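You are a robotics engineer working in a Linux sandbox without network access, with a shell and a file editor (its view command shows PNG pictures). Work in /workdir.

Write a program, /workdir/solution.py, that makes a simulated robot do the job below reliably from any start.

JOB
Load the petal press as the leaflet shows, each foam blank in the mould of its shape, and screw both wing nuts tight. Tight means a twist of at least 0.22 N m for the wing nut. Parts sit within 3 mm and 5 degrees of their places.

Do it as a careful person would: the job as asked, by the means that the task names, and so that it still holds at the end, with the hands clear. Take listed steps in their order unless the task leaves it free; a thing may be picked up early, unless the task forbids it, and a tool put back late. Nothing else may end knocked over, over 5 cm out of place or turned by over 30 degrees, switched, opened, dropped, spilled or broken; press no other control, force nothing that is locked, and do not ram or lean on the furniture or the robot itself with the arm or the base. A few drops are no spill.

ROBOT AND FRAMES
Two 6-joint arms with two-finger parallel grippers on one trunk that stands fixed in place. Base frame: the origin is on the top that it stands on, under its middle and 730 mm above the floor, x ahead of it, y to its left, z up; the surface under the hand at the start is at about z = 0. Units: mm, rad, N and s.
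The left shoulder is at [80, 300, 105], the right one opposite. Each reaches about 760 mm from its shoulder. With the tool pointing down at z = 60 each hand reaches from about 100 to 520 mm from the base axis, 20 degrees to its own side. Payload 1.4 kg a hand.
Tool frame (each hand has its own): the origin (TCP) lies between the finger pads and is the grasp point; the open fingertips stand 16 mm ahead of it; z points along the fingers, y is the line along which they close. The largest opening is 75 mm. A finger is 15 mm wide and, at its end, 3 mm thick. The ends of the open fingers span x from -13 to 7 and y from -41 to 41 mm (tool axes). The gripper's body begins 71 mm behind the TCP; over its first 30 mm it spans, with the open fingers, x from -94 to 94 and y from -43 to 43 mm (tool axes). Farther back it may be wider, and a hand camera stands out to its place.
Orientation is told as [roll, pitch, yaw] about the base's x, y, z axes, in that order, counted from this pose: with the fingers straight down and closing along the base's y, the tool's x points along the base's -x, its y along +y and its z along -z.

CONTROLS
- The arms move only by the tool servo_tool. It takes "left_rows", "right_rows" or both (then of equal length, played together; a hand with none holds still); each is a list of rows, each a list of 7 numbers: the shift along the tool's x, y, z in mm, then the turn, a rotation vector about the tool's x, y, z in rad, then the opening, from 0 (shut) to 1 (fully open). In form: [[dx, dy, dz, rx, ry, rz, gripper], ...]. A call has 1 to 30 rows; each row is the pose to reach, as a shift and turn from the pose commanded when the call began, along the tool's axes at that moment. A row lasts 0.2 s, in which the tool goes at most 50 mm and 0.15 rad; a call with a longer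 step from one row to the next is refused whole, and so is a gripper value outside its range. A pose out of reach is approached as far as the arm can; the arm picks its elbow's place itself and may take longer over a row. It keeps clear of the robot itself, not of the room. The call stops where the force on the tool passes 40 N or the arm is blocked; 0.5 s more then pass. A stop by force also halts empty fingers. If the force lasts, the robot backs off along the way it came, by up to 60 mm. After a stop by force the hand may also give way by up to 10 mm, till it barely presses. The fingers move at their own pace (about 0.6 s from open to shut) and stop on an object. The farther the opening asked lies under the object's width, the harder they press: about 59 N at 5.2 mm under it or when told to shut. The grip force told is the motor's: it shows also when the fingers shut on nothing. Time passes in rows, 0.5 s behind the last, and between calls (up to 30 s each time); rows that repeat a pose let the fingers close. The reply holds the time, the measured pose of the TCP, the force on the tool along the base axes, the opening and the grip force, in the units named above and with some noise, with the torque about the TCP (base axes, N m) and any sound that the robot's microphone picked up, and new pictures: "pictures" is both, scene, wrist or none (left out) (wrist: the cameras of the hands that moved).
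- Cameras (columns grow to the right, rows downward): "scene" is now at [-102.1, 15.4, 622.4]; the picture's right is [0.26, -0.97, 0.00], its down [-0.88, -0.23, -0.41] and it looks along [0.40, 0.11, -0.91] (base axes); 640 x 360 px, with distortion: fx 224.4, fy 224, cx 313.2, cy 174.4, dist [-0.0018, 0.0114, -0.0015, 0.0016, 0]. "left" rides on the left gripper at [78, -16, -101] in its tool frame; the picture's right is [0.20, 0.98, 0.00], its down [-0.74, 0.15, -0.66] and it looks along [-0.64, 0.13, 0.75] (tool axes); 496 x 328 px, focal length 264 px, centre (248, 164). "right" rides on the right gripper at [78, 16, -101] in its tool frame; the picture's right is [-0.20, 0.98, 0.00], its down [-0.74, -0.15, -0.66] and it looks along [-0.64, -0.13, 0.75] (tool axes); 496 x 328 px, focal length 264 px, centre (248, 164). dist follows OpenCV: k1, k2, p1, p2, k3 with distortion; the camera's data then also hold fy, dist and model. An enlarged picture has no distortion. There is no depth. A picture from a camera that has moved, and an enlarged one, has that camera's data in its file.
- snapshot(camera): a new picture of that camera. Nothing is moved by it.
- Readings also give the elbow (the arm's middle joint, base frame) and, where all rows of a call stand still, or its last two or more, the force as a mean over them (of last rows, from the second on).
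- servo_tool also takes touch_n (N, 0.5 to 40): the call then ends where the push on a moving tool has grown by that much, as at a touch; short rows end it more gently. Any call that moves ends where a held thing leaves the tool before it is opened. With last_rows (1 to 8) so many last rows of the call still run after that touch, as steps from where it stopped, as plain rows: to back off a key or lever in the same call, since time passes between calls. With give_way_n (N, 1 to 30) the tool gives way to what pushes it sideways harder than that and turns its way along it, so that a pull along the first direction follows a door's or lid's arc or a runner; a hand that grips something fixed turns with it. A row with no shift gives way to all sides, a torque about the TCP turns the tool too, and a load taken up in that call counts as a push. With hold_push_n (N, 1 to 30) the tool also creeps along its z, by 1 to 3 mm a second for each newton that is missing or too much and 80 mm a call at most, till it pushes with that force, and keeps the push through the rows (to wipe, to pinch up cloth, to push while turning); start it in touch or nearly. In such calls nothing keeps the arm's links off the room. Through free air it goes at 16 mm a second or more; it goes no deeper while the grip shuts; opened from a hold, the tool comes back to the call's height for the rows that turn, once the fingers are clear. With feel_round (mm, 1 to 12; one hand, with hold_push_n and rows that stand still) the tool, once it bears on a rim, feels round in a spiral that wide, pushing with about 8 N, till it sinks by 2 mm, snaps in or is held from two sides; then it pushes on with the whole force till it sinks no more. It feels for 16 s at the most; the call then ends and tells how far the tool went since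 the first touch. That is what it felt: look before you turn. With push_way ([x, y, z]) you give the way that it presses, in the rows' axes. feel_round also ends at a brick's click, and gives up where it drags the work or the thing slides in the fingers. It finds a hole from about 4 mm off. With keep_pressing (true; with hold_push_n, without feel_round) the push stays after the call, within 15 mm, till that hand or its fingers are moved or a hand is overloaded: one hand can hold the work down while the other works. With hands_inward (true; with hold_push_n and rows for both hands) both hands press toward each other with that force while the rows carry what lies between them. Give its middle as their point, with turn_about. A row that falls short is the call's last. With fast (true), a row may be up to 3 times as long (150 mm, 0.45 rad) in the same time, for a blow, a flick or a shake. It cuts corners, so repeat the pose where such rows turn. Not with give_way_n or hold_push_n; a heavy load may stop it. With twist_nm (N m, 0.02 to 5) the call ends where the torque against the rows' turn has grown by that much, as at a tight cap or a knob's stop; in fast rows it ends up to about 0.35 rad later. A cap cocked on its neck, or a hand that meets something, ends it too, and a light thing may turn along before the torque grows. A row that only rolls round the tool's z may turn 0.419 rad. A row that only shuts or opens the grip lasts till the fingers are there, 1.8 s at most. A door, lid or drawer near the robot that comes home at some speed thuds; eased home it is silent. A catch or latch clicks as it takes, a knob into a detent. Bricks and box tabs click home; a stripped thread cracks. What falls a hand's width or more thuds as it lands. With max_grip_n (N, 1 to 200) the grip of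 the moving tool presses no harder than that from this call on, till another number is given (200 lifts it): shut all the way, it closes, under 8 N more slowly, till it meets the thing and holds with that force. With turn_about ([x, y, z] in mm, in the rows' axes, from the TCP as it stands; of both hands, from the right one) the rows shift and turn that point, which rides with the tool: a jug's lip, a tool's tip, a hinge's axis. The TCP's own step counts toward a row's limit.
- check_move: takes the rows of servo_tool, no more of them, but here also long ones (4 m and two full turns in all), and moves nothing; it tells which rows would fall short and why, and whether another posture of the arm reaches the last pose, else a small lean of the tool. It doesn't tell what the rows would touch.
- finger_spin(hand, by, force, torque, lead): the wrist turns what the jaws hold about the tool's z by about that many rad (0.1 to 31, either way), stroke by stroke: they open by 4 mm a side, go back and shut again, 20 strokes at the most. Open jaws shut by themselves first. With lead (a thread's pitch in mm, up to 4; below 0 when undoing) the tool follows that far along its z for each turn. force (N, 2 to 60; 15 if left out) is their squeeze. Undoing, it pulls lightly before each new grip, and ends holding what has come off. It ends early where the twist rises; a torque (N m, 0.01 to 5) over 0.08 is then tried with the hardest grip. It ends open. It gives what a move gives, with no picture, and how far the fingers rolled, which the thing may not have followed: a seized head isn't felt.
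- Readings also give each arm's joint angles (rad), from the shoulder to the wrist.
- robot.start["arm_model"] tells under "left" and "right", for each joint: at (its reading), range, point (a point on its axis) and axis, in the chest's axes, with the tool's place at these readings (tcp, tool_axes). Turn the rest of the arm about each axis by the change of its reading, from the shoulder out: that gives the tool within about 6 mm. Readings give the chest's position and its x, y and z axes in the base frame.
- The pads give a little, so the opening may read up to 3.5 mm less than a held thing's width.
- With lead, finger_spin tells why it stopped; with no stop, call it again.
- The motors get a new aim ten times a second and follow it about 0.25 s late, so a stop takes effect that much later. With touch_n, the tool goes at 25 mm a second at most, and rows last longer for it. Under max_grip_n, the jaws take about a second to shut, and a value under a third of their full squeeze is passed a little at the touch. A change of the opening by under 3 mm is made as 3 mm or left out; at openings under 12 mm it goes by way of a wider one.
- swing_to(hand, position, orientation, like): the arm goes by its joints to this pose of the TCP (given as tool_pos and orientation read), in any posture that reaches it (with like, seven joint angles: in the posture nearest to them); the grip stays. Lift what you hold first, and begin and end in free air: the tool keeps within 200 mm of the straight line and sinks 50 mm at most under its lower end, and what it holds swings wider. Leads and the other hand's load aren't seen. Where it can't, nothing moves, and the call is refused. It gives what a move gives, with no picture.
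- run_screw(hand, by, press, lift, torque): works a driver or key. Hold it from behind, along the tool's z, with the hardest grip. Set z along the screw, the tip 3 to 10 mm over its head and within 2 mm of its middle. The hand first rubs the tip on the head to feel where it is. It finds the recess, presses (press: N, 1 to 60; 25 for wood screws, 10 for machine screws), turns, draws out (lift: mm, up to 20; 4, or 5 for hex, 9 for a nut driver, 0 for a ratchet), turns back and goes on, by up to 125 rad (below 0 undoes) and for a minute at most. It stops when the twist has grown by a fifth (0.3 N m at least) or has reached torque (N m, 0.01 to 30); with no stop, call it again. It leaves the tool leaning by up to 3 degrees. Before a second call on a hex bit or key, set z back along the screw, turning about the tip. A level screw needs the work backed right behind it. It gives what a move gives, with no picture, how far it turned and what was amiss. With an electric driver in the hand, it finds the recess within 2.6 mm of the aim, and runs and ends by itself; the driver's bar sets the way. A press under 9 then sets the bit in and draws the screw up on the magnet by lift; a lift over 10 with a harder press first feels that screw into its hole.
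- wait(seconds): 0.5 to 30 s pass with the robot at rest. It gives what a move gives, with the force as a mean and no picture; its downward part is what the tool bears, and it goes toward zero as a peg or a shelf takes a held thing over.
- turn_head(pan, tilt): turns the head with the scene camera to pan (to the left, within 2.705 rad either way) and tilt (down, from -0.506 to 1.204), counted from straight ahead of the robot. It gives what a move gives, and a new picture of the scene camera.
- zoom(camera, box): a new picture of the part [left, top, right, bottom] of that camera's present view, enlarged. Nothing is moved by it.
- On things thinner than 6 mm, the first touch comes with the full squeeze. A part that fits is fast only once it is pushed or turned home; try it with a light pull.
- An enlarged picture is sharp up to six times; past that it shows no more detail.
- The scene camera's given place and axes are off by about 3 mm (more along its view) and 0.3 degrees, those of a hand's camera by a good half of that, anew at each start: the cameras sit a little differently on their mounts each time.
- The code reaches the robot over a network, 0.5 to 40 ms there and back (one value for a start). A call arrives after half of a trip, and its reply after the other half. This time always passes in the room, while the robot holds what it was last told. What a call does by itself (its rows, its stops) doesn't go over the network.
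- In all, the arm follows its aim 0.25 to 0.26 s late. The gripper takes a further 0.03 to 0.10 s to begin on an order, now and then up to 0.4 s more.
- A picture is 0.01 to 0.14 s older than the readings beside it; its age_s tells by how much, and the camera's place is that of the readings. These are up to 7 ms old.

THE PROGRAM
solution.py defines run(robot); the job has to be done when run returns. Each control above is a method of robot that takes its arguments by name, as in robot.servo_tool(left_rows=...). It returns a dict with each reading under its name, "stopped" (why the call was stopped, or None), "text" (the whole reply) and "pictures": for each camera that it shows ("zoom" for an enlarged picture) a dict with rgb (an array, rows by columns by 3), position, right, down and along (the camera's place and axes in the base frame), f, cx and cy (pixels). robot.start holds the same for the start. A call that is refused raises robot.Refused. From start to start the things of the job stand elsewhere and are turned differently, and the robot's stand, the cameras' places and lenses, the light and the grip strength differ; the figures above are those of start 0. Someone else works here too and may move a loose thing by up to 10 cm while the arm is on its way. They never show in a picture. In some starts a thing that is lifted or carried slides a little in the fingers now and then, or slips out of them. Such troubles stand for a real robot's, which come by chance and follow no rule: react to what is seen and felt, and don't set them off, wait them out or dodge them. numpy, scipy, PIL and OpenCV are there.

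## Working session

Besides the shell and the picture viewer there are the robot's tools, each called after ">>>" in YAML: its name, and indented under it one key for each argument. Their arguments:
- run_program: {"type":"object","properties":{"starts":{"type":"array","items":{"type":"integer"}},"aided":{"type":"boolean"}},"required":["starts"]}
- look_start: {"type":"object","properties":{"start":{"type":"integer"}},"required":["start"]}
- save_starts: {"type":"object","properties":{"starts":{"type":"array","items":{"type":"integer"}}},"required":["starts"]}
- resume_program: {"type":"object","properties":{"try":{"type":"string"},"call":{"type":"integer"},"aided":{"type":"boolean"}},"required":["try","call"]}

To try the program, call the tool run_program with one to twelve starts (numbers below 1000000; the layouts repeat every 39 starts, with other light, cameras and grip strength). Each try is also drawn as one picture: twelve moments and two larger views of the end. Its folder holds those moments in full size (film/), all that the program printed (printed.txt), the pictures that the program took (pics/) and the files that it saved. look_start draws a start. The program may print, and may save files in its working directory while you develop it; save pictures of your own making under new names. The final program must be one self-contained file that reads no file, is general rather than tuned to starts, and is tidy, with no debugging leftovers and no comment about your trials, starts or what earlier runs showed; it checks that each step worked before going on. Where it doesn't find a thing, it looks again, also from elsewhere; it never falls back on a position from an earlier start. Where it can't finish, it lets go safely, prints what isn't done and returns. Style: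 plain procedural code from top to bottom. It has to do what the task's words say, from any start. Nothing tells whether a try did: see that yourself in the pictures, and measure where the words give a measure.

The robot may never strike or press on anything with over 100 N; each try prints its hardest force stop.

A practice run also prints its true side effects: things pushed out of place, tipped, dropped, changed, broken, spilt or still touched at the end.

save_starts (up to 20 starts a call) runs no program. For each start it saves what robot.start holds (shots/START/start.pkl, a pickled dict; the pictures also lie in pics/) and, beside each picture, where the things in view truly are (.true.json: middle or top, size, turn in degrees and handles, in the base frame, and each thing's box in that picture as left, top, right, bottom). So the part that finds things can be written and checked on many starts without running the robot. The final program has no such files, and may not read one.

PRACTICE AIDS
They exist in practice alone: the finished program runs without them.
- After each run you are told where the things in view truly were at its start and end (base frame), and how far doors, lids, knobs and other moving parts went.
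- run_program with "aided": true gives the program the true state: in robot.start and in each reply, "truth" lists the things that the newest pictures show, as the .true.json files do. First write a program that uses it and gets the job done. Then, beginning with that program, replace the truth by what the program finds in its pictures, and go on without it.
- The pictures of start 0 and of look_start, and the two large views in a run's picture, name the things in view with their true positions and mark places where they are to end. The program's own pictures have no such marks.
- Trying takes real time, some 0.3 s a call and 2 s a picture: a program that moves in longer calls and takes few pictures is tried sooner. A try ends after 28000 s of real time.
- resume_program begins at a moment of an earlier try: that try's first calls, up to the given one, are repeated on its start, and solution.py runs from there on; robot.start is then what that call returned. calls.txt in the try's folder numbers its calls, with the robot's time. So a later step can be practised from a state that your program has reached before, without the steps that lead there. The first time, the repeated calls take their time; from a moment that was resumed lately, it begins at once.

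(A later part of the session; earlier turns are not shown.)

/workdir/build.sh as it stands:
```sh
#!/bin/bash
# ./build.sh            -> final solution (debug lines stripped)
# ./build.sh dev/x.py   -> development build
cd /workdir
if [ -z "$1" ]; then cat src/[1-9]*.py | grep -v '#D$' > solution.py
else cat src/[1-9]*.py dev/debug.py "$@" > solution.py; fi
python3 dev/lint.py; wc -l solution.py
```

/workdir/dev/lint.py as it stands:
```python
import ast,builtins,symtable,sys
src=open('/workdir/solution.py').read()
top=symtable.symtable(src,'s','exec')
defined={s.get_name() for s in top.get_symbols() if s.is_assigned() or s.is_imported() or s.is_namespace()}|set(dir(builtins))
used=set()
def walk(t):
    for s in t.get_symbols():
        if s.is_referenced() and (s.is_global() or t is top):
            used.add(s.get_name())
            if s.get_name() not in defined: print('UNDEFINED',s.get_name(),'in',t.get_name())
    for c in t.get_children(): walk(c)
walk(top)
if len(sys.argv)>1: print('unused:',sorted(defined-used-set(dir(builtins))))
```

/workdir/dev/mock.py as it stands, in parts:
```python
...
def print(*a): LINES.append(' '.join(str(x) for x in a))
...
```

View /workdir/pics/a.png

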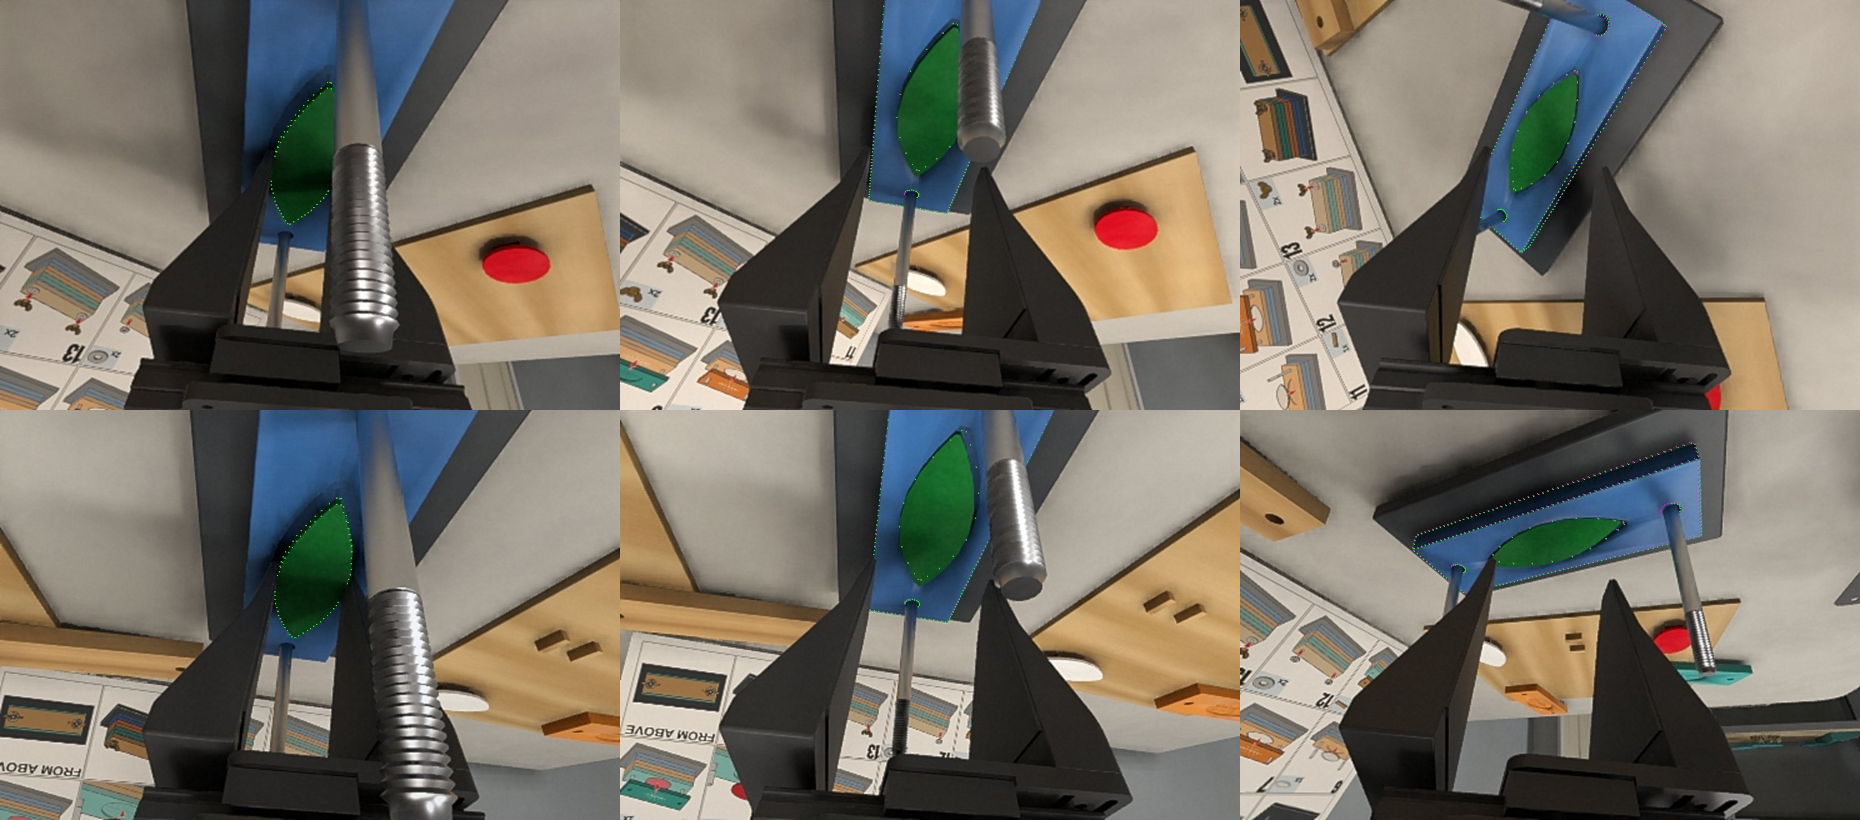

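```bash
cd /workdir && ./build.sh dev/r0.py
```

```text
2158 solution.py
```

>>> run_program:
  starts: [78,79,80,81,82,83,84,85,87,90,91,52]
  aided: true

```text
start 78: the program ran to its end; ended at 1648 s after 1039 calls; force stops 0; side effects: none; picture: runs/057_start78/film.png
truly, at the start (base frame, mm): press base middle [314.0, 95.0, 59.0], turned 49.0 degrees; petal mould middle [346.0, 477.0, 12.0], turned 58.0 degrees; leaf blank middle [360.0, 294.0, 16.0], turned -92.0 degrees; mould cover middle [495.0, -353.0, 12.0], turned -76.0 degrees; petal mould middle [510.0, 461.0, 12.0], turned -139.0 degrees; lily blank middle [465.0, 290.0, 16.0], turned -92.0 degrees; mould cover middle [392.0, -235.0, 12.0], turned 88.0 degrees; petal mould middle [211.0, 538.0, 12.0], turned 86.0 degrees; tulip blank middle [255.0, 298.0, 16.0], turned -92.0 degrees; mould cover middle [212.0, -353.0, 11.0], turned 104.0 degrees; clamp bar middle [484.0, -31.0, 12.0], turned -79.0 degrees; washer middle [315.0, -65.0, 15.0], turned 90.0 degrees; washer middle [315.0, -127.0, 15.0], turned 90.0 degrees; wing nut middle [102.0, -32.0, 9.0], turned -149.0 degrees; wing nut middle [325.0, -206.0, 15.0], turned -149.0 degrees; parts board middle [364.0, 394.0, 7.0], turned -92.0 degrees
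truly, at the end (base frame, mm): press base middle [314.0, 95.0, 59.0], turned 49.0 degrees; petal mould middle [314.0, 95.0, 20.0], turned 49.0 degrees; mould cover middle [313.0, 96.0, 32.0], turned 49.0 degrees; petal mould middle [314.0, 94.0, 44.0], turned -131.0 degrees; mould cover middle [314.0, 95.0, 56.0], turned 49.0 degrees; petal mould middle [314.0, 94.0, 68.0], turned 49.0 degrees; mould cover middle [314.0, 95.0, 80.0], turned -131.0 degrees; clamp bar middle [313.0, 96.0, 93.0], turned -131.0 degrees; washer middle [360.0, 148.0, 100.0], turned -24.0 degrees; washer middle [267.0, 42.0, 101.0], turned -139.0 degrees; wing nut middle [268.0, 42.0, 112.0], turned 135.0 degrees; wing nut middle [360.0, 148.0, 112.0], turned 45.0 degrees
! setback: the blue mould isn't where it was
! slip orange mould [478.31 436.51  46.79]
! setback: the orange mould has slipped out of the fingers
! setback: the nut 1 isn't where it was
The press is loaded and both wing nuts are tight.

start 79: the program ran to its end; ended at 260 s after 169 calls; force stops 0; side effects: press blank0 is still touched; picture: runs/057_start79/film.png
truly, at the start (base frame, mm): press base middle [302.0, -7.0, 59.0], turned -80.0 degrees; petal mould middle [385.0, 331.0, 12.0], turned 95.0 degrees; leaf blank middle [375.0, 185.0, 16.0], turned -90.0 degrees; mould cover middle [455.0, -445.0, 12.0], turned 108.0 degrees; petal mould middle [536.0, 380.0, 12.0], turned -69.0 degrees; lily blank middle [480.0, 185.0, 16.0], turned -90.0 degrees; mould cover middle [412.0, -248.0, 12.0], turned 93.0 degrees; petal mould middle [205.0, 355.0, 11.0], turned 130.0 degrees; tulip blank middle [270.0, 185.0, 16.0], turned -90.0 degrees; mould cover middle [181.0, -419.0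, 10.0], turned -67.0 degrees; clamp bar middle [425.0, -40.0, 7.0], turned -87.0 degrees; washer middle [286.0, -181.0, 15.0], turned 94.0 degrees; washer middle [290.0, -243.0, 15.0], turned 94.0 degrees; wing nut middle [141.0, -141.0, 9.0], turned -57.0 degrees; wing nut middle [288.0, -415.0, 15.0], turned -166.0 degrees; parts board middle [375.0, 285.0, 7.0], turned -90.0 degrees
truly, at the end (base frame, mm): press base middle [302.0, -7.0, 59.0], turned -80.0 degrees; petal mould middle [301.0, -7.0, 20.0], turned 100.0 degrees; leaf blank middle [271.0, 300.0, 644.0], turned -27.0 degrees; mould cover middle [455.0, -445.0, 12.0], turned 108.0 degrees; petal mould middle [536.0, 380.0, 12.0], turned -69.0 degrees; lily blank middle [480.0, 185.0, 16.0], turned -90.0 degrees; mould cover middle [412.0, -248.0, 12.0], turned 93.0 degrees; petal mould middle [205.0, 355.0, 11.0], turned 130.0 degrees; tulip blank middle [270.0, 185.0, 16.0], turned -90.0 degrees; mould cover middle [181.0, -419.0, 10.0], turned -67.0 degrees; clamp bar middle [425.0, -40.0, 7.0], turned -87.0 degrees; washer middle [286.0, -181.0, 15.0], turned 94.0 degrees; washer middle [290.0, -243.0, 15.0], turned 94.0 degrees; wing nut middle [141.0, -141.0, 9.0], turned -57.0 degrees; wing nut middle [288.0, -415.0, 15.0], turned -166.0 degrees
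! setback: the leaf doesn't show in the fingers
! setback: the leaf doesn't show in the fingers
! setback: the leaf can't be handed over
! setback: the leaf can't be handed over
! setback: the leaf can't be handed over
! setback: the leaf can't be handed over
! setback: the leaf can't be handed over
! setback: the leaf can't be handed over
! setback: the leaf can't be handed over
! setback: the leaf can't be handed over
Giving up: the leaf can't be handed over
Not done (not in place, or not tight): leaf, blue cover, orange mould, lily, orange cover, teal mould, tulip, teal cover, bar, washer 1, washer 2, nut 1, nut 2

start 80: the program ran to its end; ended at 1629 s after 986 calls; force stops 0; side effects: none; picture: runs/057_start80/film.png
truly, at the start (base frame, mm): press base middle [385.0, 252.0, 59.0], turned -48.0 degrees; petal mould middle [354.0, 649.0, 12.0], turned -55.0 degrees; leaf blank middle [351.0, 458.0, 16.0], turned -89.0 degrees; mould cover middle [506.0, -91.0, 12.0], turned 158.0 degrees; petal mould middle [502.0, 634.0, 12.0], turned -60.0 degrees; lily blank middle [456.0, 460.0, 16.0], turned -89.0 degrees; mould cover middle [375.0, -107.0, 12.0], turned -90.0 degrees; petal mould middle [149.0, 598.0, 10.0], turned 67.0 degrees; mould cover middle [270.0, -107.0, 12.0], turned -90.0 degrees; clamp bar middle [440.0, 67.0, 13.0], turned 16.0 degrees; washer middle [315.0, 85.0, 15.0], turned 90.0 degrees; washer middle [315.0, 23.0, 15.0], turned 90.0 degrees; wing nut middle [118.0, 12.0, 9.0], turned 3.0 degrees; wing nut middle [242.0, 94.0, 15.0], turned -13.0 degrees; leaflet middle [643.0, 245.0, 133.0], turned -90.0 degrees; parts board middle [375.0, -45.0, 7.0], turned -90.0 degrees
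truly, at the end (base frame, mm): press base middle [384.0, 251.0, 59.0], turned -49.0 degrees; petal mould middle [383.0, 251.0, 20.0], turned -49.0 degrees; mould cover middle [384.0, 251.0, 32.0], turned -49.0 degrees; petal mould middle [385.0, 251.0, 44.0], turned 131.0 degrees; mould cover middle [384.0, 251.0, 56.0], turned -49.0 degrees; petal mould middle [383.0, 251.0, 68.0], turned -49.0 degrees; mould cover middle [384.0, 251.0, 80.0], turned -49.0 degrees; clamp bar middle [384.0, 251.0, 93.0], turned -49.0 degrees; washer middle [339.0, 304.0, 101.0], turned 70.0 degrees; washer middle [430.0, 199.0, 100.0], turned -12.0 degrees; wing nut middle [338.0, 304.0, 112.0], turned -159.0 degrees; wing nut middle [430.0, 198.0, 112.0], turned 105.0 degrees
! setback: the nut 1 isn't where it was
The press is loaded and both wing nuts are tight.

start 81: the program ran to its end; ended at 1727 s after 1062 calls; force stops 0; side effects: none; picture: runs/057_start81/film.png
truly, at the start (base frame, mm): press base middle [299.0, 285.0, 59.0], turned 10.0 degrees; petal mould middle [359.0, 590.0, 12.0], turned -91.0 degrees; leaf blank middle [356.0, 428.0, 16.0], turned -91.0 degrees; mould cover middle [541.0, -157.0, 11.0], turned 107.0 degrees; petal mould middle [484.0, 668.0, 12.0], turned 137.0 degrees; lily blank middle [461.0, 426.0, 16.0], turned -91.0 degrees; mould cover middle [362.0, -141.0, 12.0], turned -105.0 degrees; petal mould middle [221.0, 621.0, 12.0], turned 122.0 degrees; mould cover middle [270.0, -107.0, 12.0], turned -90.0 degrees; clamp bar middle [408.0, 73.0, 13.0], turned 58.0 degrees; washer middle [315.0, 85.0, 15.0], turned 90.0 degrees; washer middle [315.0, 23.0, 15.0], turned 90.0 degrees; wing nut middle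 [117.0, 52.0, 9.0], turned 34.0 degrees; wing nut middle [251.0, 63.0, 15.0], turned -6.0 degrees; leaflet middle [644.0, 266.0, 133.0], turned -90.0 degrees; parts board middle [358.0, 528.0, 7.0], turned -91.0 degrees
truly, at the end (base frame, mm): press base middle [299.0, 285.0, 59.0], turned 10.0 degrees; petal mould middle [299.0, 285.0, 20.0], turned -170.0 degrees; mould cover middle [298.0, 285.0, 32.0], turned 10.0 degrees; petal mould middle [299.0, 285.0, 44.0], turned 10.0 degrees; mould cover middle [300.0, 285.0, 56.0], turned 10.0 degrees; petal mould middle [298.0, 284.0, 68.0], turned 10.0 degrees; mould cover middle [299.0, 284.0, 80.0], turned 10.0 degrees; clamp bar middle [298.0, 286.0, 92.0], turned -170.0 degrees; washer middle [230.0, 272.0, 100.0], turned -152.0 degrees; wing nut middle [230.0, 273.0, 112.0], turned -6.0 degrees; wing nut middle [368.0, 298.0, 112.0], turned 68.0 degrees
The press is loaded and both wing nuts are tight.

start 82: the program ran to its end; ended at 1824 s after 1162 calls; force stops 0; side effects: none; picture: runs/057_start82/film.png
truly, at the start (base frame, mm): press base middle [274.0, 211.0, 59.0], turned 147.0 degrees; petal mould middle [356.0, 566.0, 12.0], turned -92.0 degrees; leaf blank middle [351.0, 404.0, 16.0], turned -92.0 degrees; mould cover middle [535.0, -169.0, 12.0], turned -133.0 degrees; petal mould middle [492.0, 570.0, 12.0], turned 36.0 degrees; lily blank middle [456.0, 401.0, 16.0], turned -92.0 degrees; mould cover middle [368.0, -144.0, 12.0], turned -88.0 degrees; petal mould middle [164.0, 605.0, 10.0], turned -155.0 degrees; mould cover middle [208.0, -162.0, 12.0], turned 161.0 degrees; clamp bar middle [471.0, 80.0, 13.0], turned 77.0 degrees; washer middle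 [302.0, 47.0, 15.0], turned 92.0 degrees; washer middle [304.0, -15.0, 15.0], turned 92.0 degrees; wing nut middle [211.0, 17.0, 14.0], turned 87.0 degrees; wing nut middle [264.0, -53.0, 14.0], turned 121.0 degrees; parts board middle [366.0, -82.0, 7.0], turned -88.0 degrees; parts board middle [354.0, 504.0, 7.0], turned -92.0 degrees
truly, at the end (base frame, mm): press base middle [274.0, 211.0, 59.0], turned 146.0 degrees; petal mould middle [273.0, 211.0, 20.0], turned 146.0 degrees; mould cover middle [273.0, 212.0, 32.0], turned -34.0 degrees; petal mould middle [273.0, 212.0, 44.0], turned -34.0 degrees; mould cover middle [273.0, 212.0, 56.0], turned -34.0 degrees; petal mould middle [273.0, 211.0, 68.0], turned 146.0 degrees; mould cover middle [274.0, 212.0, 80.0], turned 146.0 degrees; clamp bar middle [273.0, 212.0, 93.0], turned 146.0 degrees; washer middle [216.0, 250.0, 101.0], turned 109.0 degrees; washer middle [331.0, 173.0, 100.0], turned -29.0 degrees; wing nut middle [332.0, 173.0, 112.0], turned 121.0 degrees; wing nut middle [215.0, 250.0, 112.0], turned 176.0 degrees
The press is loaded and both wing nuts are tight.

start 83: the program ran to its end; ended at 1698 s after 1028 calls; force stops 0; side effects: none; picture: runs/057_start83/film.png
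truly, at the start (base frame, mm): press base middle [402.0, 188.0, 59.0], turned 120.0 degrees; petal mould middle [364.0, 551.0, 12.0], turned -93.0 degrees; leaf blank middle [354.0, 389.0, 16.0], turned -93.0 degrees; mould cover middle [526.0, -174.0, 12.0], turned -169.0 degrees; petal mould middle [508.0, 588.0, 12.0], turned -68.0 degrees; lily blank middle [459.0, 383.0, 16.0], turned -93.0 degrees; mould cover middle [353.0, -195.0, 12.0], turned 57.0 degrees; petal mould middle [208.0, 572.0, 12.0], turned -93.0 degrees; tulip blank middle [250.0, 395.0, 16.0], turned -93.0 degrees; mould cover middle [202.0, -201.0, 11.0], turned -101.0 degrees; clamp bar middle [440.0, 5.0, 13.0], turned 0.0 degrees; washer middle [315.0, 35.0, 15.0], turned 90.0 degrees; washer middle [315.0, -27.0, 15.0], turned 90.0 degrees; wing nut middle [142.0, 45.0, 9.0], turned 57.0 degrees; wing nut middle [91.0, -64.0, 9.0], turned 168.0 degrees; parts board middle [360.0, 489.0, 7.0], turned -93.0 degrees
truly, at the end (base frame, mm): press base middle [402.0, 188.0, 59.0], turned 116.0 degrees; petal mould middle [401.0, 188.0, 20.0], turned 116.0 degrees; mould cover middle [401.0, 188.0, 32.0], turned -64.0 degrees; petal mould middle [402.0, 188.0, 44.0], turned -64.0 degrees; mould cover middle [401.0, 188.0, 56.0], turned 116.0 degrees; petal mould middle [401.0, 188.0, 68.0], turned 116.0 degrees; mould cover middle [402.0, 188.0, 80.0], turned -64.0 degrees; clamp bar middle [401.0, 188.0, 92.0], turned -64.0 degrees; washer middle [371.0, 251.0, 100.0], turned -56.0 degrees; wing nut middle [432.0, 124.0, 112.0], turned 34.0 degrees; wing nut middle [371.0, 251.0, 112.0], turned -111.0 degrees
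! slip tulip [357.98 320.09 142.81]
! setback: the tulip isn't in its place
! slip nut 2 [159.07   3.76  82.25]
! setback: the nut 2 has slipped out of the fingers
The press is loaded and both wing nuts are tight.

start 84: the program ran to its end; ended at 1658 s after 1028 calls; force stops 1, the hardest at 40 N; side effects: none; picture: runs/057_start84/film.png
truly, at the start (base frame, mm): press base middle [317.0, 214.0, 59.0], turned 173.0 degrees; petal mould middle [359.0, 550.0, 12.0], turned -99.0 degrees; leaf blank middle [375.0, 385.0, 16.0], turned -90.0 degrees; mould cover middle [506.0, -212.0, 12.0], turned -96.0 degrees; petal mould middle [544.0, 520.0, 11.0], turned -3.0 degrees; lily blank middle [480.0, 385.0, 16.0], turned -90.0 degrees; mould cover middle [364.0, -141.0, 12.0], turned 105.0 degrees; petal mould middle [205.0, 590.0, 11.0], turned -146.0 degrees; tulip blank middle [270.0, 385.0, 16.0], turned -90.0 degrees; mould cover middle [198.0, -51.0, 11.0], turned -159.0 degrees; clamp bar middle [437.0, 99.0, 7.0], turned -1.0 degrees; washer middle [315.0, 35.0, 15.0], turned 90.0 degrees; washer middle [315.0, -27.0, 15.0], turned 90.0 degrees; wing nut middle [59.0, -96.0, 9.0], turned -56.0 degrees; wing nut middle [240.0, 72.0, 8.0], turned 111.0 degrees; parts board middle [375.0, 485.0, 7.0], turned -90.0 degrees
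truly, at the end (base frame, mm): press base middle [317.0, 214.0, 59.0], turned 173.0 degrees; petal mould middle [316.0, 215.0, 20.0], turned 173.0 degrees; mould cover middle [316.0, 214.0, 32.0], turned -7.0 degrees; petal mould middle [317.0, 214.0, 44.0], turned -7.0 degrees; mould cover middle [317.0, 214.0, 56.0], turned 173.0 degrees; petal mould middle [316.0, 214.0, 68.0], turned 173.0 degrees; mould cover middle [318.0, 214.0, 80.0], turned -7.0 degrees; clamp bar middle [316.0, 215.0, 93.0], turned -7.0 degrees; washer middle [248.0, 223.0, 101.0], turned 31.0 degrees; wing nut middle [248.0, 223.0, 112.0], turned 136.0 degrees; wing nut middle [387.0, 206.0, 112.0], turned 95.0 degrees
! setback: the blue cover isn't where it was
The press is loaded and both wing nuts are tight.

start 85: the program ran to its end; ended at 1831 s after 1109 calls; force stops 0; side effects: none; picture: runs/057_start85/film.png
truly, at the start (base frame, mm): press base middle [400.0, 187.0, 59.0], turned 106.0 degrees; petal mould middle [362.0, 647.0, 12.0], turned -120.0 degrees; leaf blank middle [375.0, 385.0, 16.0], turned -90.0 degrees; mould cover middle [491.0, -184.0, 12.0], turned -79.0 degrees; petal mould middle [539.0, 504.0, 12.0], turned -178.0 degrees; lily blank middle [480.0, 385.0, 16.0], turned -90.0 degrees; mould cover middle [370.0, -142.0, 12.0], turned 83.0 degrees; petal mould middle [208.0, 518.0, 12.0], turned 59.0 degrees; tulip blank middle [270.0, 385.0, 16.0], turned -90.0 degrees; mould cover middle [232.0, -146.0, 12.0], turned 33.0 degrees; clamp bar middle [440.0, 5.0, 13.0], turned 0.0 degrees; washer middle [315.0, 35.0, 15.0], turned 90.0 degrees; washer middle [315.0, -27.0, 15.0], turned 90.0 degrees; wing nut middle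 [160.0, 34.0, 9.0], turned -135.0 degrees; wing nut middle [232.0, -44.0, 15.0], turned -36.0 degrees; parts board middle [375.0, 485.0, 7.0], turned -90.0 degrees
truly, at the end (base frame, mm): press base middle [398.0, 185.0, 59.0], turned 104.0 degrees; petal mould middle [398.0, 186.0, 20.0], turned 104.0 degrees; mould cover middle [398.0, 186.0, 32.0], turned -76.0 degrees; petal mould middle [399.0, 185.0, 44.0], turned 104.0 degrees; mould cover middle [398.0, 186.0, 56.0], turned 104.0 degrees; petal mould middle [398.0, 186.0, 68.0], turned -76.0 degrees; mould cover middle [398.0, 186.0, 80.0], turned 104.0 degrees; clamp bar middle [398.0, 186.0, 93.0], turned -76.0 degrees; washer middle [381.0, 253.0, 101.0], turned 144.0 degrees; wing nut middle [381.0, 253.0, 112.0], turned -157.0 degrees; wing nut middle [416.0, 118.0, 112.0], turned 73.0 degrees
! slip teal mould [187.39 480.22  47.93]
! setback: the teal mould has slipped out of the fingers
The press is loaded and both wing nuts are tight.

start 87: the program ran to its end; ended at 1552 s after 987 calls; force stops 0; side effects: none; picture: runs/057_start87/film.png
truly, at the start (base frame, mm): press base middle [287.0, 242.0, 59.0], turned 166.0 degrees; petal mould middle [341.0, 639.0, 12.0], turned 87.0 degrees; leaf blank middle [294.0, 427.0, 16.0], turned -96.0 degrees; mould cover middle [435.0, -72.0, 12.0], turned 82.0 degrees; petal mould middle [415.0, 578.0, 12.0], turned -96.0 degrees; lily blank middle [399.0, 417.0, 16.0], turned -96.0 degrees; mould cover middle [325.0, -107.0, 12.0], turned -90.0 degrees; petal mould middle [19.0, 483.0, 6.0], turned -108.0 degrees; tulip blank middle [190.0, 437.0, 16.0], turned -96.0 degrees; mould cover middle [188.0, -178.0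, 12.0], turned 88.0 degrees; clamp bar middle [385.0, 99.0, 13.0], turned 3.0 degrees; washer middle [265.0, 85.0, 15.0], turned 90.0 degrees; washer middle [265.0, 23.0, 15.0], turned 90.0 degrees; wing nut middle [255.0, -63.0, 15.0], turned -134.0 degrees; wing nut middle [137.0, 59.0, 9.0], turned 9.0 degrees; leaflet middle [593.0, 245.0, 133.0], turned -90.0 degrees
truly, at the end (base frame, mm): press base middle [287.0, 242.0, 59.0], turned 166.0 degrees; petal mould middle [286.0, 243.0, 20.0], turned -14.0 degrees; mould cover middle [287.0, 242.0, 32.0], turned 166.0 degrees; petal mould middle [286.0, 242.0, 44.0], turned 166.0 degrees; mould cover middle [286.0, 242.0, 56.0], turned -15.0 degrees; petal mould middle [286.0, 243.0, 68.0], turned 165.0 degrees; mould cover middle [286.0, 242.0, 80.0], turned 165.0 degrees; clamp bar middle [286.0, 242.0, 93.0], turned -14.0 degrees; washer middle [219.0, 260.0, 100.0], turned 73.0 degrees; wing nut middle [354.0, 225.0, 112.0], turned 70.0 degrees; wing nut middle [219.0, 259.0, 112.0], turned 161.0 degrees
The press is loaded and both wing nuts are tight.

start 90: the program ran to its end; ended at 1889 s after 1215 calls; force stops 0; side effects: none; picture: runs/057_start90/film.png
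truly, at the start (base frame, mm): press base middle [394.0, 256.0, 59.0], turned 163.0 degrees; petal mould middle [373.0, 596.0, 12.0], turned -90.0 degrees; leaf blank middle [374.0, 434.0, 16.0], turned -90.0 degrees; mould cover middle [456.0, -116.0, 12.0], turned 85.0 degrees; petal mould middle [532.0, 566.0, 12.0], turned -42.0 degrees; lily blank middle [479.0, 435.0, 16.0], turned -90.0 degrees; mould cover middle [375.0, -107.0, 12.0], turned -90.0 degrees; petal mould middle [201.0, 619.0, 11.0], turned -31.0 degrees; tulip blank middle [269.0, 434.0, 16.0], turned -90.0 degrees; mould cover middle [237.0, -134.0, 12.0], turned -62.0 degrees; clamp bar middle [440.0, 55.0, 13.0], turned 0.0 degrees; washer middle [315.0, 85.0, 15.0], turned 90.0 degrees; washer middle [315.0, 23.0, 15.0], turned 90.0 degrees; wing nut middle [226.0, -3.0, 15.0], turned -127.0 degrees; wing nut middle [149.0, 76.0, 9.0], turned -180.0 degrees; parts board middle [373.0, 534.0, 7.0], turned -90.0 degrees
truly, at the end (base frame, mm): press base middle [394.0, 253.0, 59.0], turned 162.0 degrees; petal mould middle [394.0, 253.0, 20.0], turned 161.0 degrees; mould cover middle [394.0, 253.0, 32.0], turned 161.0 degrees; petal mould middle [394.0, 253.0, 44.0], turned -19.0 degrees; mould cover middle [394.0, 254.0, 56.0], turned -19.0 degrees; petal mould middle [394.0, 253.0, 68.0], turned 161.0 degrees; mould cover middle [394.0, 254.0, 80.0], turned -19.0 degrees; clamp bar middle [394.0, 253.0, 92.0], turned -18.0 degrees; washer middle [329.0, 275.0, 100.0], turned -79.0 degrees; washer middle [460.0, 231.0, 100.0], turned 161.0 degrees; wing nut middle [461.0, 231.0, 112.0], turned 138.0 degrees; wing nut middle [328.0, 275.0, 112.0], turned 162.0 degrees
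! setback: the blue cover isn't where it was
The press is loaded and both wing nuts are tight.

start 91: the program ran to its end; ended at 2237 s after 1600 calls; force stops 0; side effects: none; picture: runs/057_start91/film.png
truly, at the start (base frame, mm): press base middle [272.0, 242.0, 59.0], turned -39.0 degrees; petal mould middle [317.0, 617.0, 12.0], turned -88.0 degrees; leaf blank middle [323.0, 455.0, 16.0], turned -88.0 degrees; mould cover middle [489.0, -194.0, 11.0], turned 76.0 degrees; petal mould middle [436.0, 678.0, 12.0], turned 55.0 degrees; lily blank middle [428.0, 459.0, 16.0], turned -88.0 degrees; mould cover middle [305.0, -141.0, 12.0], turned -105.0 degrees; petal mould middle [201.0, 684.0, 12.0], turned 91.0 degrees; mould cover middle [152.0, -155.0, 11.0], turned -97.0 degrees; clamp bar middle [387.0, 40.0, 13.0], turned -1.0 degrees; washer middle [262.0, 71.0, 15.0], turned 89.0 degrees; washer middle [261.0, 9.0, 15.0], turned 89.0 degrees; wing nut middle [163.0, 82.0, 15.0], turned -68.0 degrees; wing nut middle [19.0, 114.0, 9.0], turned -89.0 degrees; leaflet middle [596.0, 256.0, 133.0], turned -90.0 degrees; parts board middle [320.0, -59.0, 7.0], turned -91.0 degrees
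truly, at the end (base frame, mm): press base middle [272.0, 242.0, 59.0], turned -39.0 degrees; petal mould middle [271.0, 242.0, 20.0], turned 141.0 degrees; mould cover middle [271.0, 242.0, 32.0], turned 141.0 degrees; petal mould middle [272.0, 241.0, 44.0], turned -39.0 degrees; mould cover middle [271.0, 242.0, 56.0], turned -39.0 degrees; petal mould middle [272.0, 242.0, 68.0], turned -39.0 degrees; mould cover middle [271.0, 242.0, 80.0], turned -39.0 degrees; clamp bar middle [272.0, 241.0, 93.0], turned -39.0 degrees; washer middle [218.0, 286.0, 101.0], turned 109.0 degrees; washer middle [326.0, 198.0, 100.0], turned -78.0 degrees; wing nut middle [326.0, 198.0, 112.0], turned 169.0 degrees; wing nut middle [19.0, 114.0, 9.0], turned -89.0 degrees
! slip orange mould [434.51 503.03 120.8 ]
! setback: the orange mould isn't in its place
! slip orange cover [324.15 -77.25 140.4 ]
! setback: the orange cover isn't in its place
! setback: the nut 2 isn't to be found
! setback: the nut 2 isn't to be found
! setback: the nut 2 isn't to be found
! setback: the nut 2 isn't to be found
! setback: the nut 2 isn't to be found
! setback: the nut 2 isn't to be found
! setback: the nut 2 isn't to be found
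! setback: the nut 2 isn't to be found
! setback: the nut 2 isn't to be found
! setback: the nut 2 isn't to be found
Giving up: the nut 2 isn't to be found
Not done (not in place, or not tight): nut 2

start 52: the program ran to its end; ended at 2248 s after 1572 calls; force stops 0; side effects: none; picture: runs/057_start52/film.png
truly, at the start (base frame, mm): press base middle [272.0, 242.0, 59.0], turned -39.0 degrees; petal mould middle [317.0, 617.0, 12.0], turned -88.0 degrees; leaf blank middle [323.0, 455.0, 16.0], turned -88.0 degrees; mould cover middle [489.0, -194.0, 11.0], turned 76.0 degrees; petal mould middle [436.0, 678.0, 12.0], turned 55.0 degrees; lily blank middle [428.0, 459.0, 16.0], turned -88.0 degrees; mould cover middle [305.0, -141.0, 12.0], turned -105.0 degrees; petal mould middle [201.0, 684.0, 12.0], turned 91.0 degrees; mould cover middle [152.0, -155.0, 11.0], turned -97.0 degrees; clamp bar middle [387.0, 40.0, 13.0], turned -1.0 degrees; washer middle [262.0, 71.0, 15.0], turned 89.0 degrees; washer middle [261.0, 9.0, 15.0], turned 89.0 degrees; wing nut middle [163.0, 82.0, 15.0], turned -68.0 degrees; wing nut middle [19.0, 114.0, 9.0], turned -89.0 degrees; leaflet middle [596.0, 256.0, 133.0], turned -90.0 degrees; parts board middle [320.0, -59.0, 7.0], turned -91.0 degrees
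truly, at the end (base frame, mm): press base middle [272.0, 241.0, 59.0], turned -39.0 degrees; petal mould middle [271.0, 242.0, 20.0], turned 141.0 degrees; mould cover middle [272.0, 241.0, 32.0], turned -39.0 degrees; petal mould middle [272.0, 241.0, 44.0], turned -39.0 degrees; mould cover middle [271.0, 241.0, 56.0], turned -39.0 degrees; petal mould middle [272.0, 242.0, 68.0], turned -39.0 degrees; mould cover middle [272.0, 241.0, 80.0], turned -39.0 degrees; clamp bar middle [272.0, 242.0, 93.0], turned -39.0 degrees; washer middle [327.0, 199.0, 100.0], turned -102.0 degrees; washer middle [218.0, 286.0, 101.0], turned -137.0 degrees; wing nut middle [326.0, 198.0, 112.0], turned 164.0 degrees; wing nut middle [19.0, 114.0, 9.0], turned -89.0 degrees
! setback: the nut 1 isn't where it was
! setback: the nut 2 isn't to be found
! setback: the nut 2 isn't to be found
! setback: the nut 2 isn't to be found
! setback: the nut 2 isn't to be found
! setback: the nut 2 isn't to be found
! setback: the nut 2 isn't to be found
! setback: the nut 2 isn't to be found
! setback: the nut 2 isn't to be found
! setback: the nut 2 isn't to be found
! setback: the nut 2 isn't to be found
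Giving up: the nut 2 isn't to be found
Not done (not in place, or not tight): nut 2
```

```bash
cd /workdir; awk '/^STEP leaf/{p=1} p' runs/057_start79/log.txt | grep -v "  try" | cut -c1-150 | head -70
```

```text
STEP leaf
   plan leaf: 8 ways from 6.0, direct 6.0, relay inf
   way left [  4.41  -0.   -14.03  -0.   -16.    -0.  ]
   travel left legs=2 checks=7 margin=-0 least 30 ends 30 30
   fit#46 left leaf: q=0.76 n=100 chi=3.0 d=[ 1.25  0.   -1.19  0.17  0.29 -0.4 ]
   fit#47 left leaf: q=0.78 n=96 chi=0.9 d=[-0.28  0.63  0.05  0.13  0.23 -0.26]
   fit#48 left leaf: q=0.78 n=96 chi=0.2 d=[-0.12  0.12 -0.16  0.14  0.06 -0.09]
   align 3 [ 0.89  0.03  0.11 -0.17 -0.45 -0.14]
   STOPPED stopped in row 2 (left hand): the held thing left the tool; the commanded pose is now the measured one
   gripped leaf: 28.1 of 34.0, 3.9 N
   TRUTH leaf blank (378.0, 184.0, 43.0) -90.0 3
   fit#49 left leaf: q=0.79 n=81 chi=0.7 d=[-0.34 -0.42  0.62 -0.45  0.3   0.01]
   held [-0.45 -0.24  0.47 -0.25  0.13  0.01]
   plan leaf: 8 ways from 6.0, direct 4.5, relay inf
   travel left legs=2 checks=9 margin=-0 least 24 ends 21 22
   TRUTH leaf blank (301.0, -9.0, 138.0) -81.0 3
   fit#50 left leaf: q=0.80 n=79 chi=0.1 d=[-0.26 -0.1  -0.14 -0.14  0.16 -0.03]
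   fit#51 left base: q=0.95 n=92 chi=1.2 d=[-0.69 -1.1   0.2  -0.07  0.1   0.17]
   REL leaf on base [ -0.76   0.84 137.51  -0.03   0.28  -0.34]
   travel left legs=2 checks=11 margin=-0 least 13 ends 19 13
   TRUTH leaf blank (298.0, -7.0, 59.0) -81.0 3
   fit#52 left leaf: q=0.74 n=81 chi=0.1 d=[-0.01 -0.06  0.01 -0.03  0.09 -0.06]
   fit#53 left base: q=0.78 n=172 chi=6.6 d=[ 0.65 -0.88 -0.49  0.2   0.07  0.25]
   fit#54 left blue mould: q=0.71 n=68 chi=0.6 d=[ 0.25 -0.36  0.2  -0.   -0.05 -0.09]
   REL leaf on base [ 0.77  3.37 58.77  0.17 -0.01 -0.47]
   align 5 [ 0.31 -0.17  0.11  0.25 -0.56  0.34]
   TRUTH leaf blank (304.0, -5.0, 31.0) -80.0 3
   fit#55 left leaf: q=0.52 n=79 chi=0.0 d=[ 0.02  0.05  0.06  0.04  0.03 -0.04]
   fit#56 left leaf: q=0.51 n=79 chi=0.0 d=[-0.04  0.06  0.13  0.01 -0.02  0.01]
   fit#57 left leaf: q=0.54 n=79 chi=0.0 d=[ 1.24  0.14  0.99 -0.15 -0.36 -0.37]
! setback: the leaf doesn't show in the fingers
   plan leaf: 8 ways from 6.0, direct 4.3, relay inf
   travel left legs=2 checks=17 margin=-0 least 7 ends 4 22
   TRUTH leaf blank (304.0, -9.0, 138.0) -83.0 2
   fit#58 left leaf: q=0.79 n=79 chi=0.4 d=[-1.38 -0.18 -1.54  0.12  0.64 -1.71]
   fit#59 left base: q=0.93 n=96 chi=0.9 d=[-0.46  0.51  0.03  0.08  0.07 -0.01]
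   REL leaf on base [ -3.75  -1.6  136.33   0.18   0.51  -1.66]
   travel left legs=2 checks=11 margin=-0 least 13 ends 18 13
   TRUTH leaf blank (302.0, -7.0, 59.0) -81.0 2
   fit#60 left leaf: q=0.69 n=79 chi=0.0 d=[ 0.02 -0.    0.05  0.13  0.05 -0.07]
   fit#61 left base: q=0.78 n=177 chi=6.9 d=[ 0.45 -1.23 -0.14  0.07  0.08  0.21]
   fit#62 left blue mould: q=0.76 n=82 chi=0.8 d=[ 0.25 -0.26  0.33 -0.02 -0.03  0.17]
   REL leaf on base [-0.71 -0.5  57.11  0.15  0.49 -0.06]
   align 1 [-0.12  0.03 -0.28  0.59  0.05 -0.01]
   TRUTH leaf blank (303.0, -4.0, 30.0) -81.0 2
   fit#63 left leaf: q=0.50 n=79 chi=0.0 d=[ 0.29  0.04  0.27  0.1  -0.14  0.  ]
   fit#64 left leaf: q=0.52 n=79 chi=0.0 d=[ 0.3   0.02  0.29  0.11 -0.02  0.02]
   TRUTH leaf blank (303.0, -4.0, 31.0) -81.0 2
   fit#65 left leaf: q=0.57 n=79 chi=0.0 d=[ 0.77  0.15  0.73  0.16 -0.18 -0.06]
   fit#66 left base: q=0.71 n=187 chi=9.4 d=[-0.51  1.55  0.17 -0.05 -0.04 -0.08]
   fit#67 left blue mould: q=0.71 n=89 chi=3.4 d=[-0.21  0.52  0.78 -0.03  0.05 -0.04]
   REL leaf on base [ 1.57 -1.48 29.72  0.06 -0.84  0.26]
   off [ 1.33 -1.16 -0.25  0.07 -0.81  0.06]
   align 3 [ 0.42 -0.04  0.15  0.26  0.4   0.2 ]
   TRUTH leaf blank (302.0, -6.0, 31.0) -80.0 2
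   fit#68 left leaf: q=0.53 n=78 chi=0.0 d=[ 0.59  0.18  0.6   0.1  -0.48  0.11]
   fit#69 left leaf: q=0.55 n=78 chi=0.0 d=[ 0.63  0.17  0.57  0.02 -0.59  0.1 ]
   fit#70 left leaf: q=0.78 n=58 chi=118.8 d=[  2.95  -6.53  41.25  -2.58 -24.76   0.71]
   fit#71 left base: q=0.72 n=186 chi=0.2 d=[-0.48 -0.05 -0.01 -0.04  0.12 -0.03]
   fit#72 left blue mould: q=0.73 n=96 chi=0.8 d=[ 0.07  0.18  0.43 -0.03 -0.05 -0.05]
   REL leaf on base [ -0.57  -8.01  71.14  -2.26 -25.22   0.66]
   off [ -0.86  -7.75  41.    -2.29 -25.17   0.48]
   align 13 [ 6.08 -6.4  31.75 -4.64  2.52 -1.11]
   TRUTH petal mould (301.0, -7.0, 20.0) 100.0 0
   TRUTH leaf blank (304.0, -29.0, 32.0) -82.0 12
   fit#73 left leaf: q=0.29 n=58 chi=0.0 d=[ 29.91   3.67 -13.8    0.53   0.13  -1.28]
   fit#74 left leaf: q=0.31 n=58 chi=0.0 d=[ 29.73   3.69 -13.91   0.35   0.11  -1.58]
   fit#75 left leaf: q=0.42 n=65 chi=0.0 d=[ 21.6    2.74 -19.24   1.06  -5.88   4.27]
! setback: the leaf doesn't show in the fingers
   plan leaf: 8 ways from 7.1, direct inf, relay inf
```

```bash
cd /workdir && grep -n "nut" runs/057_start91/log.txt | head -24 | cut -c1-140; awk '/^STEP nut 2/{p=1} p' runs/057_start91/log.txt | grep -v "  try" | cut -c1-150 | head -36
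```

```text
51:   candidate nut 1 0.96 [166.  80.] 0
52:   nut overlap 0.85
53:   fit#13 scene nut 1: q=0.80 n=138 chi=0.8 d=[-7.31 -0.5   3.33  2.03  1.03  1.42]
57:   candidate nut 2 0.96 [166.  80.] 0
81:   candidate nut 2 0.95 [166.  80.] 0
83:   candidate nut 2 0.98 [166.  80.] 0
86:   candidate nut 2 0.94 [166.  80.] 0
97:   candidate nut 2 1.05 [168.  80.] 0
100:   candidate nut 2 1.03 [162.  84.] 0
219:   TRUTH wing nut (164.0, 80.0, 14.0) -68.0 90
750:CHECKPOINT nut_1 time 787.9 call 624
751:STEP nut 1
752:   plan nut 1: 7 ways from 0.7, direct inf, relay inf
756:   fit#259 right nut 1: q=0.72 n=135 chi=50.5 d=[  8.36  -6.1    0.58   0.11  -2.6  -13.32]
757:   fit#260 right nut 1: q=0.69 n=132 chi=3.3 d=[-3.01  0.56  0.14 -0.46  0.35 -3.57]
758:   fit#261 right nut 1: q=0.67 n=133 chi=1.0 d=[-0.43 -0.13  0.18 -0.11  0.06 -0.77]
763:   gripped nut 1: 10.4 of 39.2, 28.9 N
764:   fit#262 right nut 1: q=0.78 n=90 chi=0.6 d=[ 1.2  -0.85  0.48 -0.14  0.19  1.11]
766:   plan nut 1: 7 ways from 0.7, direct inf, relay inf
769:   fit#263 right nut 1: q=0.72 n=91 chi=0.3 d=[ 0.06 -0.03  0.01  0.23  0.3   0.17]
771:   fit#264 left nut 1: q=0.89 n=106 chi=1.2 d=[-0.91  0.71  0.42 -0.07 -0.04 -0.64]
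772:   fit#265 left nut 1: q=0.88 n=105 chi=1.2 d=[-0.39  0.36  0.49  0.08  0.06 -0.28]
773:   fit#266 left nut 1: q=0.86 n=106 chi=0.9 d=[-0.24  0.05  0.32  0.08  0.06 -0.15]
780:   gripped nut 1: 38.6 of 39.2, 27.1 N
STEP nut 2
   travel left legs=1 checks=1 margin=-0 least 8 ends 7 30
   travel left legs=1 checks=1 margin=-0 least 30 ends 30 30
   travel left legs=1 checks=1 margin=-0 least 30 ends 30 30
   travel right legs=1 checks=1 margin=-0 least 30 ends 30 30
   travel right legs=1 checks=1 margin=-0 least 30 ends 30 30
   travel left legs=1 checks=1 margin=-0 least 30 ends 30 28
   TRUTH petal mould (271.0, 242.0, 20.0) 141.0 0
   TRUTH mould cover (271.0, 242.0, 80.0) -39.0 0
   TRUTH clamp bar (272.0, 241.0, 93.0) -39.0 0
   TRUTH washer (218.0, 286.0, 101.0) 109.0 0
   TRUTH washer (326.0, 198.0, 100.0) -78.0 0
   TRUTH wing nut (326.0, 198.0, 112.0) 169.0 0
   candidate nut 2 0.68 [420. 190.] 0
   travel left legs=1 checks=1 margin=-0 least 29 ends 28 30
   travel right legs=1 checks=1 margin=-0 least 30 ends 30 30
   travel right legs=1 checks=1 margin=-0 least 30 ends 30 30
   travel left legs=1 checks=1 margin=-0 least 30 ends 30 30
   travel left legs=1 checks=1 margin=-0 least 30 ends 30 30
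   travel right legs=1 checks=1 margin=-0 least 30 ends 30 30
   travel right legs=1 checks=1 margin=-0 least 30 ends 30 30
   travel left legs=1 checks=1 margin=-0 least 30 ends 30 28
   travel left legs=1 checks=1 margin=-0 least 30 ends 29 30
   travel right legs=1 checks=1 margin=-0 least 30 ends 30 28
! setback: the nut 2 isn't to be found
   travel right legs=1 checks=1 margin=-0 least 30 ends 29 30
   travel left legs=1 checks=1 margin=-0 least 30 ends 30 30
   travel left legs=1 checks=1 margin=-0 least 30 ends 30 30
   travel right legs=1 checks=1 margin=-0 least 30 ends 30 30
   travel right legs=1 checks=1 margin=-0 least 30 ends 30 30
   travel left legs=1 checks=1 margin=-0 least 30 ends 30 28
   candidate nut 2 0.71 [420. 190.] 0
   travel left legs=1 checks=1 margin=-0 least 30 ends 28 30
   travel right legs=1 checks=1 margin=-0 least 30 ends 30 30
   travel right legs=1 checks=1 margin=-0 least 30 ends 30 30
   travel left legs=1 checks=1 margin=-0 least 30 ends 30 30
```

```bash
cd /workdir && python3 - <<'E'
import cv2,numpy as np,glob
rows=[]
for s,ids in ((79,(49,55,70)),(79,(73,67,52))):
    rows.append(np.hstack([cv2.resize(cv2.imread(glob.glob(f'/workdir/runs/057_start{s}/fit{i:03d}*')[0]),(620,410)) for i in ids]))
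cv2.imwrite('/workdir/pics/a.png',np.vstack(rows))
E
ls runs/057_start91/pics | head -50 | tr '\n' ' '; ls shots/13/pics
```

```text
000_left.json 000_left.png 000_right.json 000_right.png 000_scene.json 000_scene.png 001_scene.json 001_scene.png 008_zoom.json 008_zoom.png 009_zoom.json 009_zoom.png 010_zoom.json 010_zoom.png 011_zoom.json 011_zoom.png 012_zoom.json 012_zoom.png 013_zoom.json 013_zoom.png 014_zoom.json 014_zoom.png 015_zoom.json 015_zoom.png 016_zoom.json 016_zoom.png 017_zoom.json 017_zoom.png 018_zoom.json 018_zoom.png 019_zoom.json 019_zoom.png 020_zoom.json 020_zoom.png 021_zoom.json 021_zoom.png 023_zoom.json 023_zoom.png 024_zoom.json 024_zoom.png 025_zoom.json 025_zoom.png 026_zoom.json 026_zoom.png 028_zoom.json 028_zoom.png 029_zoom.json 029_zoom.png 030_zoom.json 030_zoom.png 000_left.json
000_left.png
000_left.true.json
000_right.json
000_right.png
000_right.true.json
000_scene.json
000_scene.png
000_scene.true.json
```

View /workdir/pics/a.png

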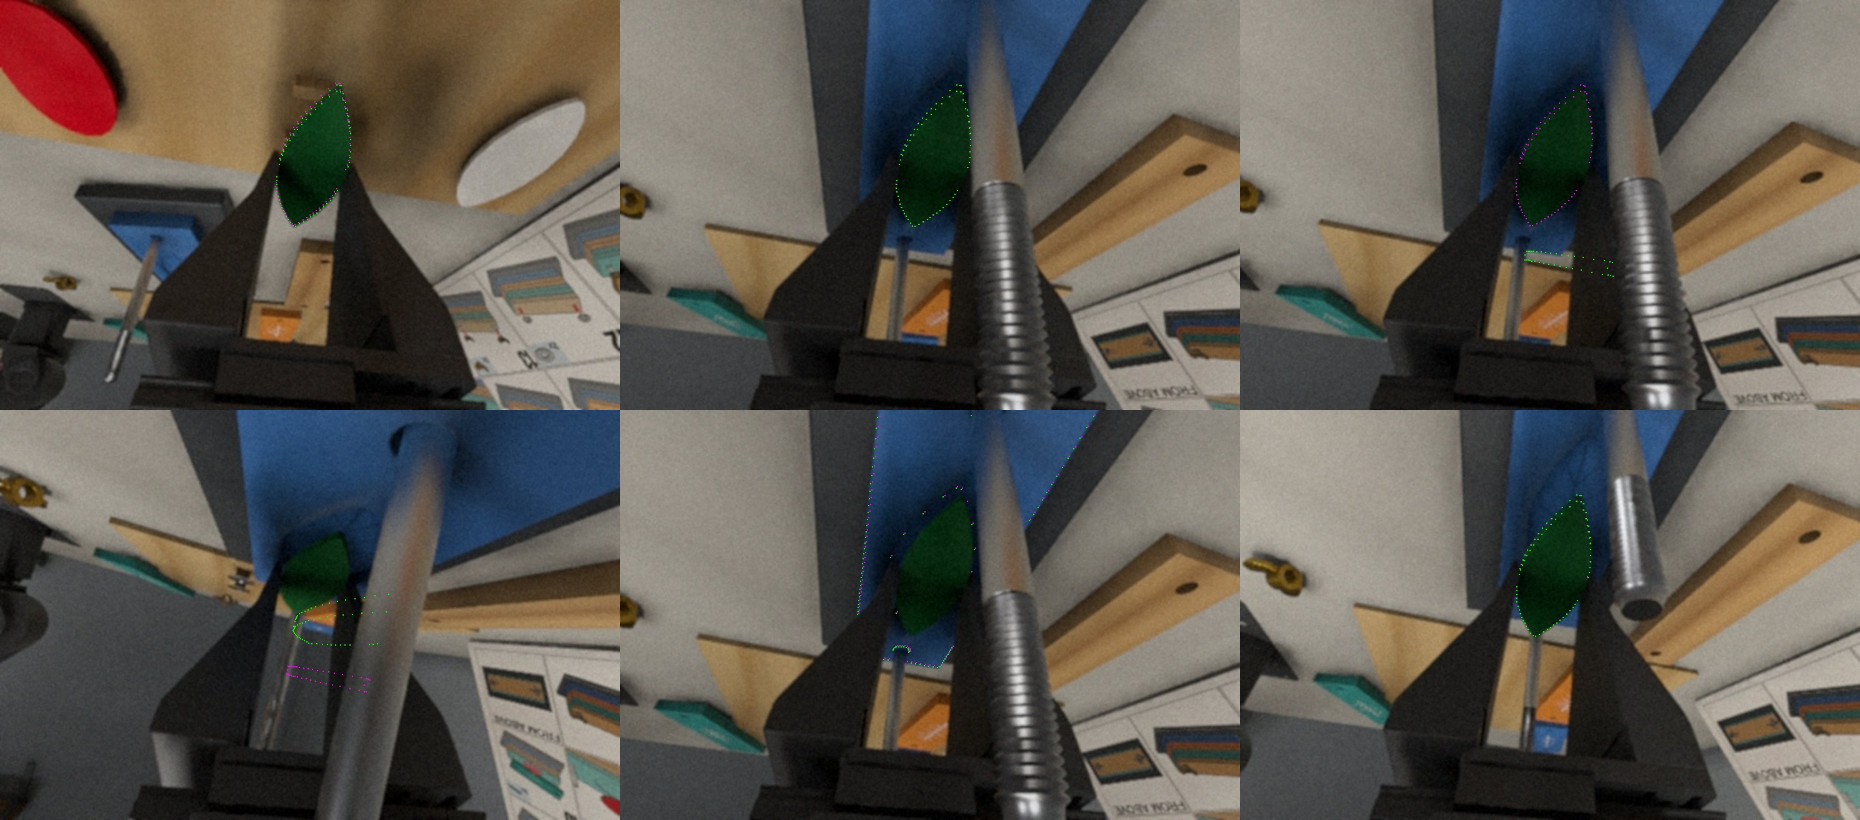

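```bash
cd /workdir && python3 - <<'E'
import cv2,numpy as np,glob,json
d='/workdir/runs/057_start91/pics/'
fs=sorted(glob.glob(d+'*.png'))
print([f.split('/')[-1] for f in fs[:80]][40:80])
ims=[cv2.resize(cv2.imread(d+n),(800,450)) for n in ('001_scene.png','010_zoom.png','013_zoom.png','009_zoom.png')]
cv2.imwrite('/workdir/pics/a.png',np.vstack([np.hstack(ims[:2]),np.hstack(ims[2:])]))
E
```

```text
['085_zoom.png', '086_zoom.png', '087_zoom.png', '088_zoom.png', '089_zoom.png', '090_zoom.png', '094_zoom.png', '095_zoom.png', '096_zoom.png', '097_zoom.png', '098_zoom.png', '099_zoom.png', '1000_right.png', '1006_left.png', '100_zoom.png', '1014_right.png', '1018_zoom.png', '1019_zoom.png', '101_zoom.png', '1020_zoom.png', '1021_zoom.png', '1022_zoom.png', '1023_zoom.png', '1024_zoom.png', '1025_zoom.png', '1026_zoom.png', '1029_zoom.png', '102_zoom.png', '1030_zoom.png', '1031_zoom.png', '1032_zoom.png', '1033_zoom.png', '1034_zoom.png', '1035_zoom.png', '1036_zoom.png', '1037_zoom.png', '1042_zoom.png', '1043_zoom.png', '1044_zoom.png', '1045_zoom.png']
```

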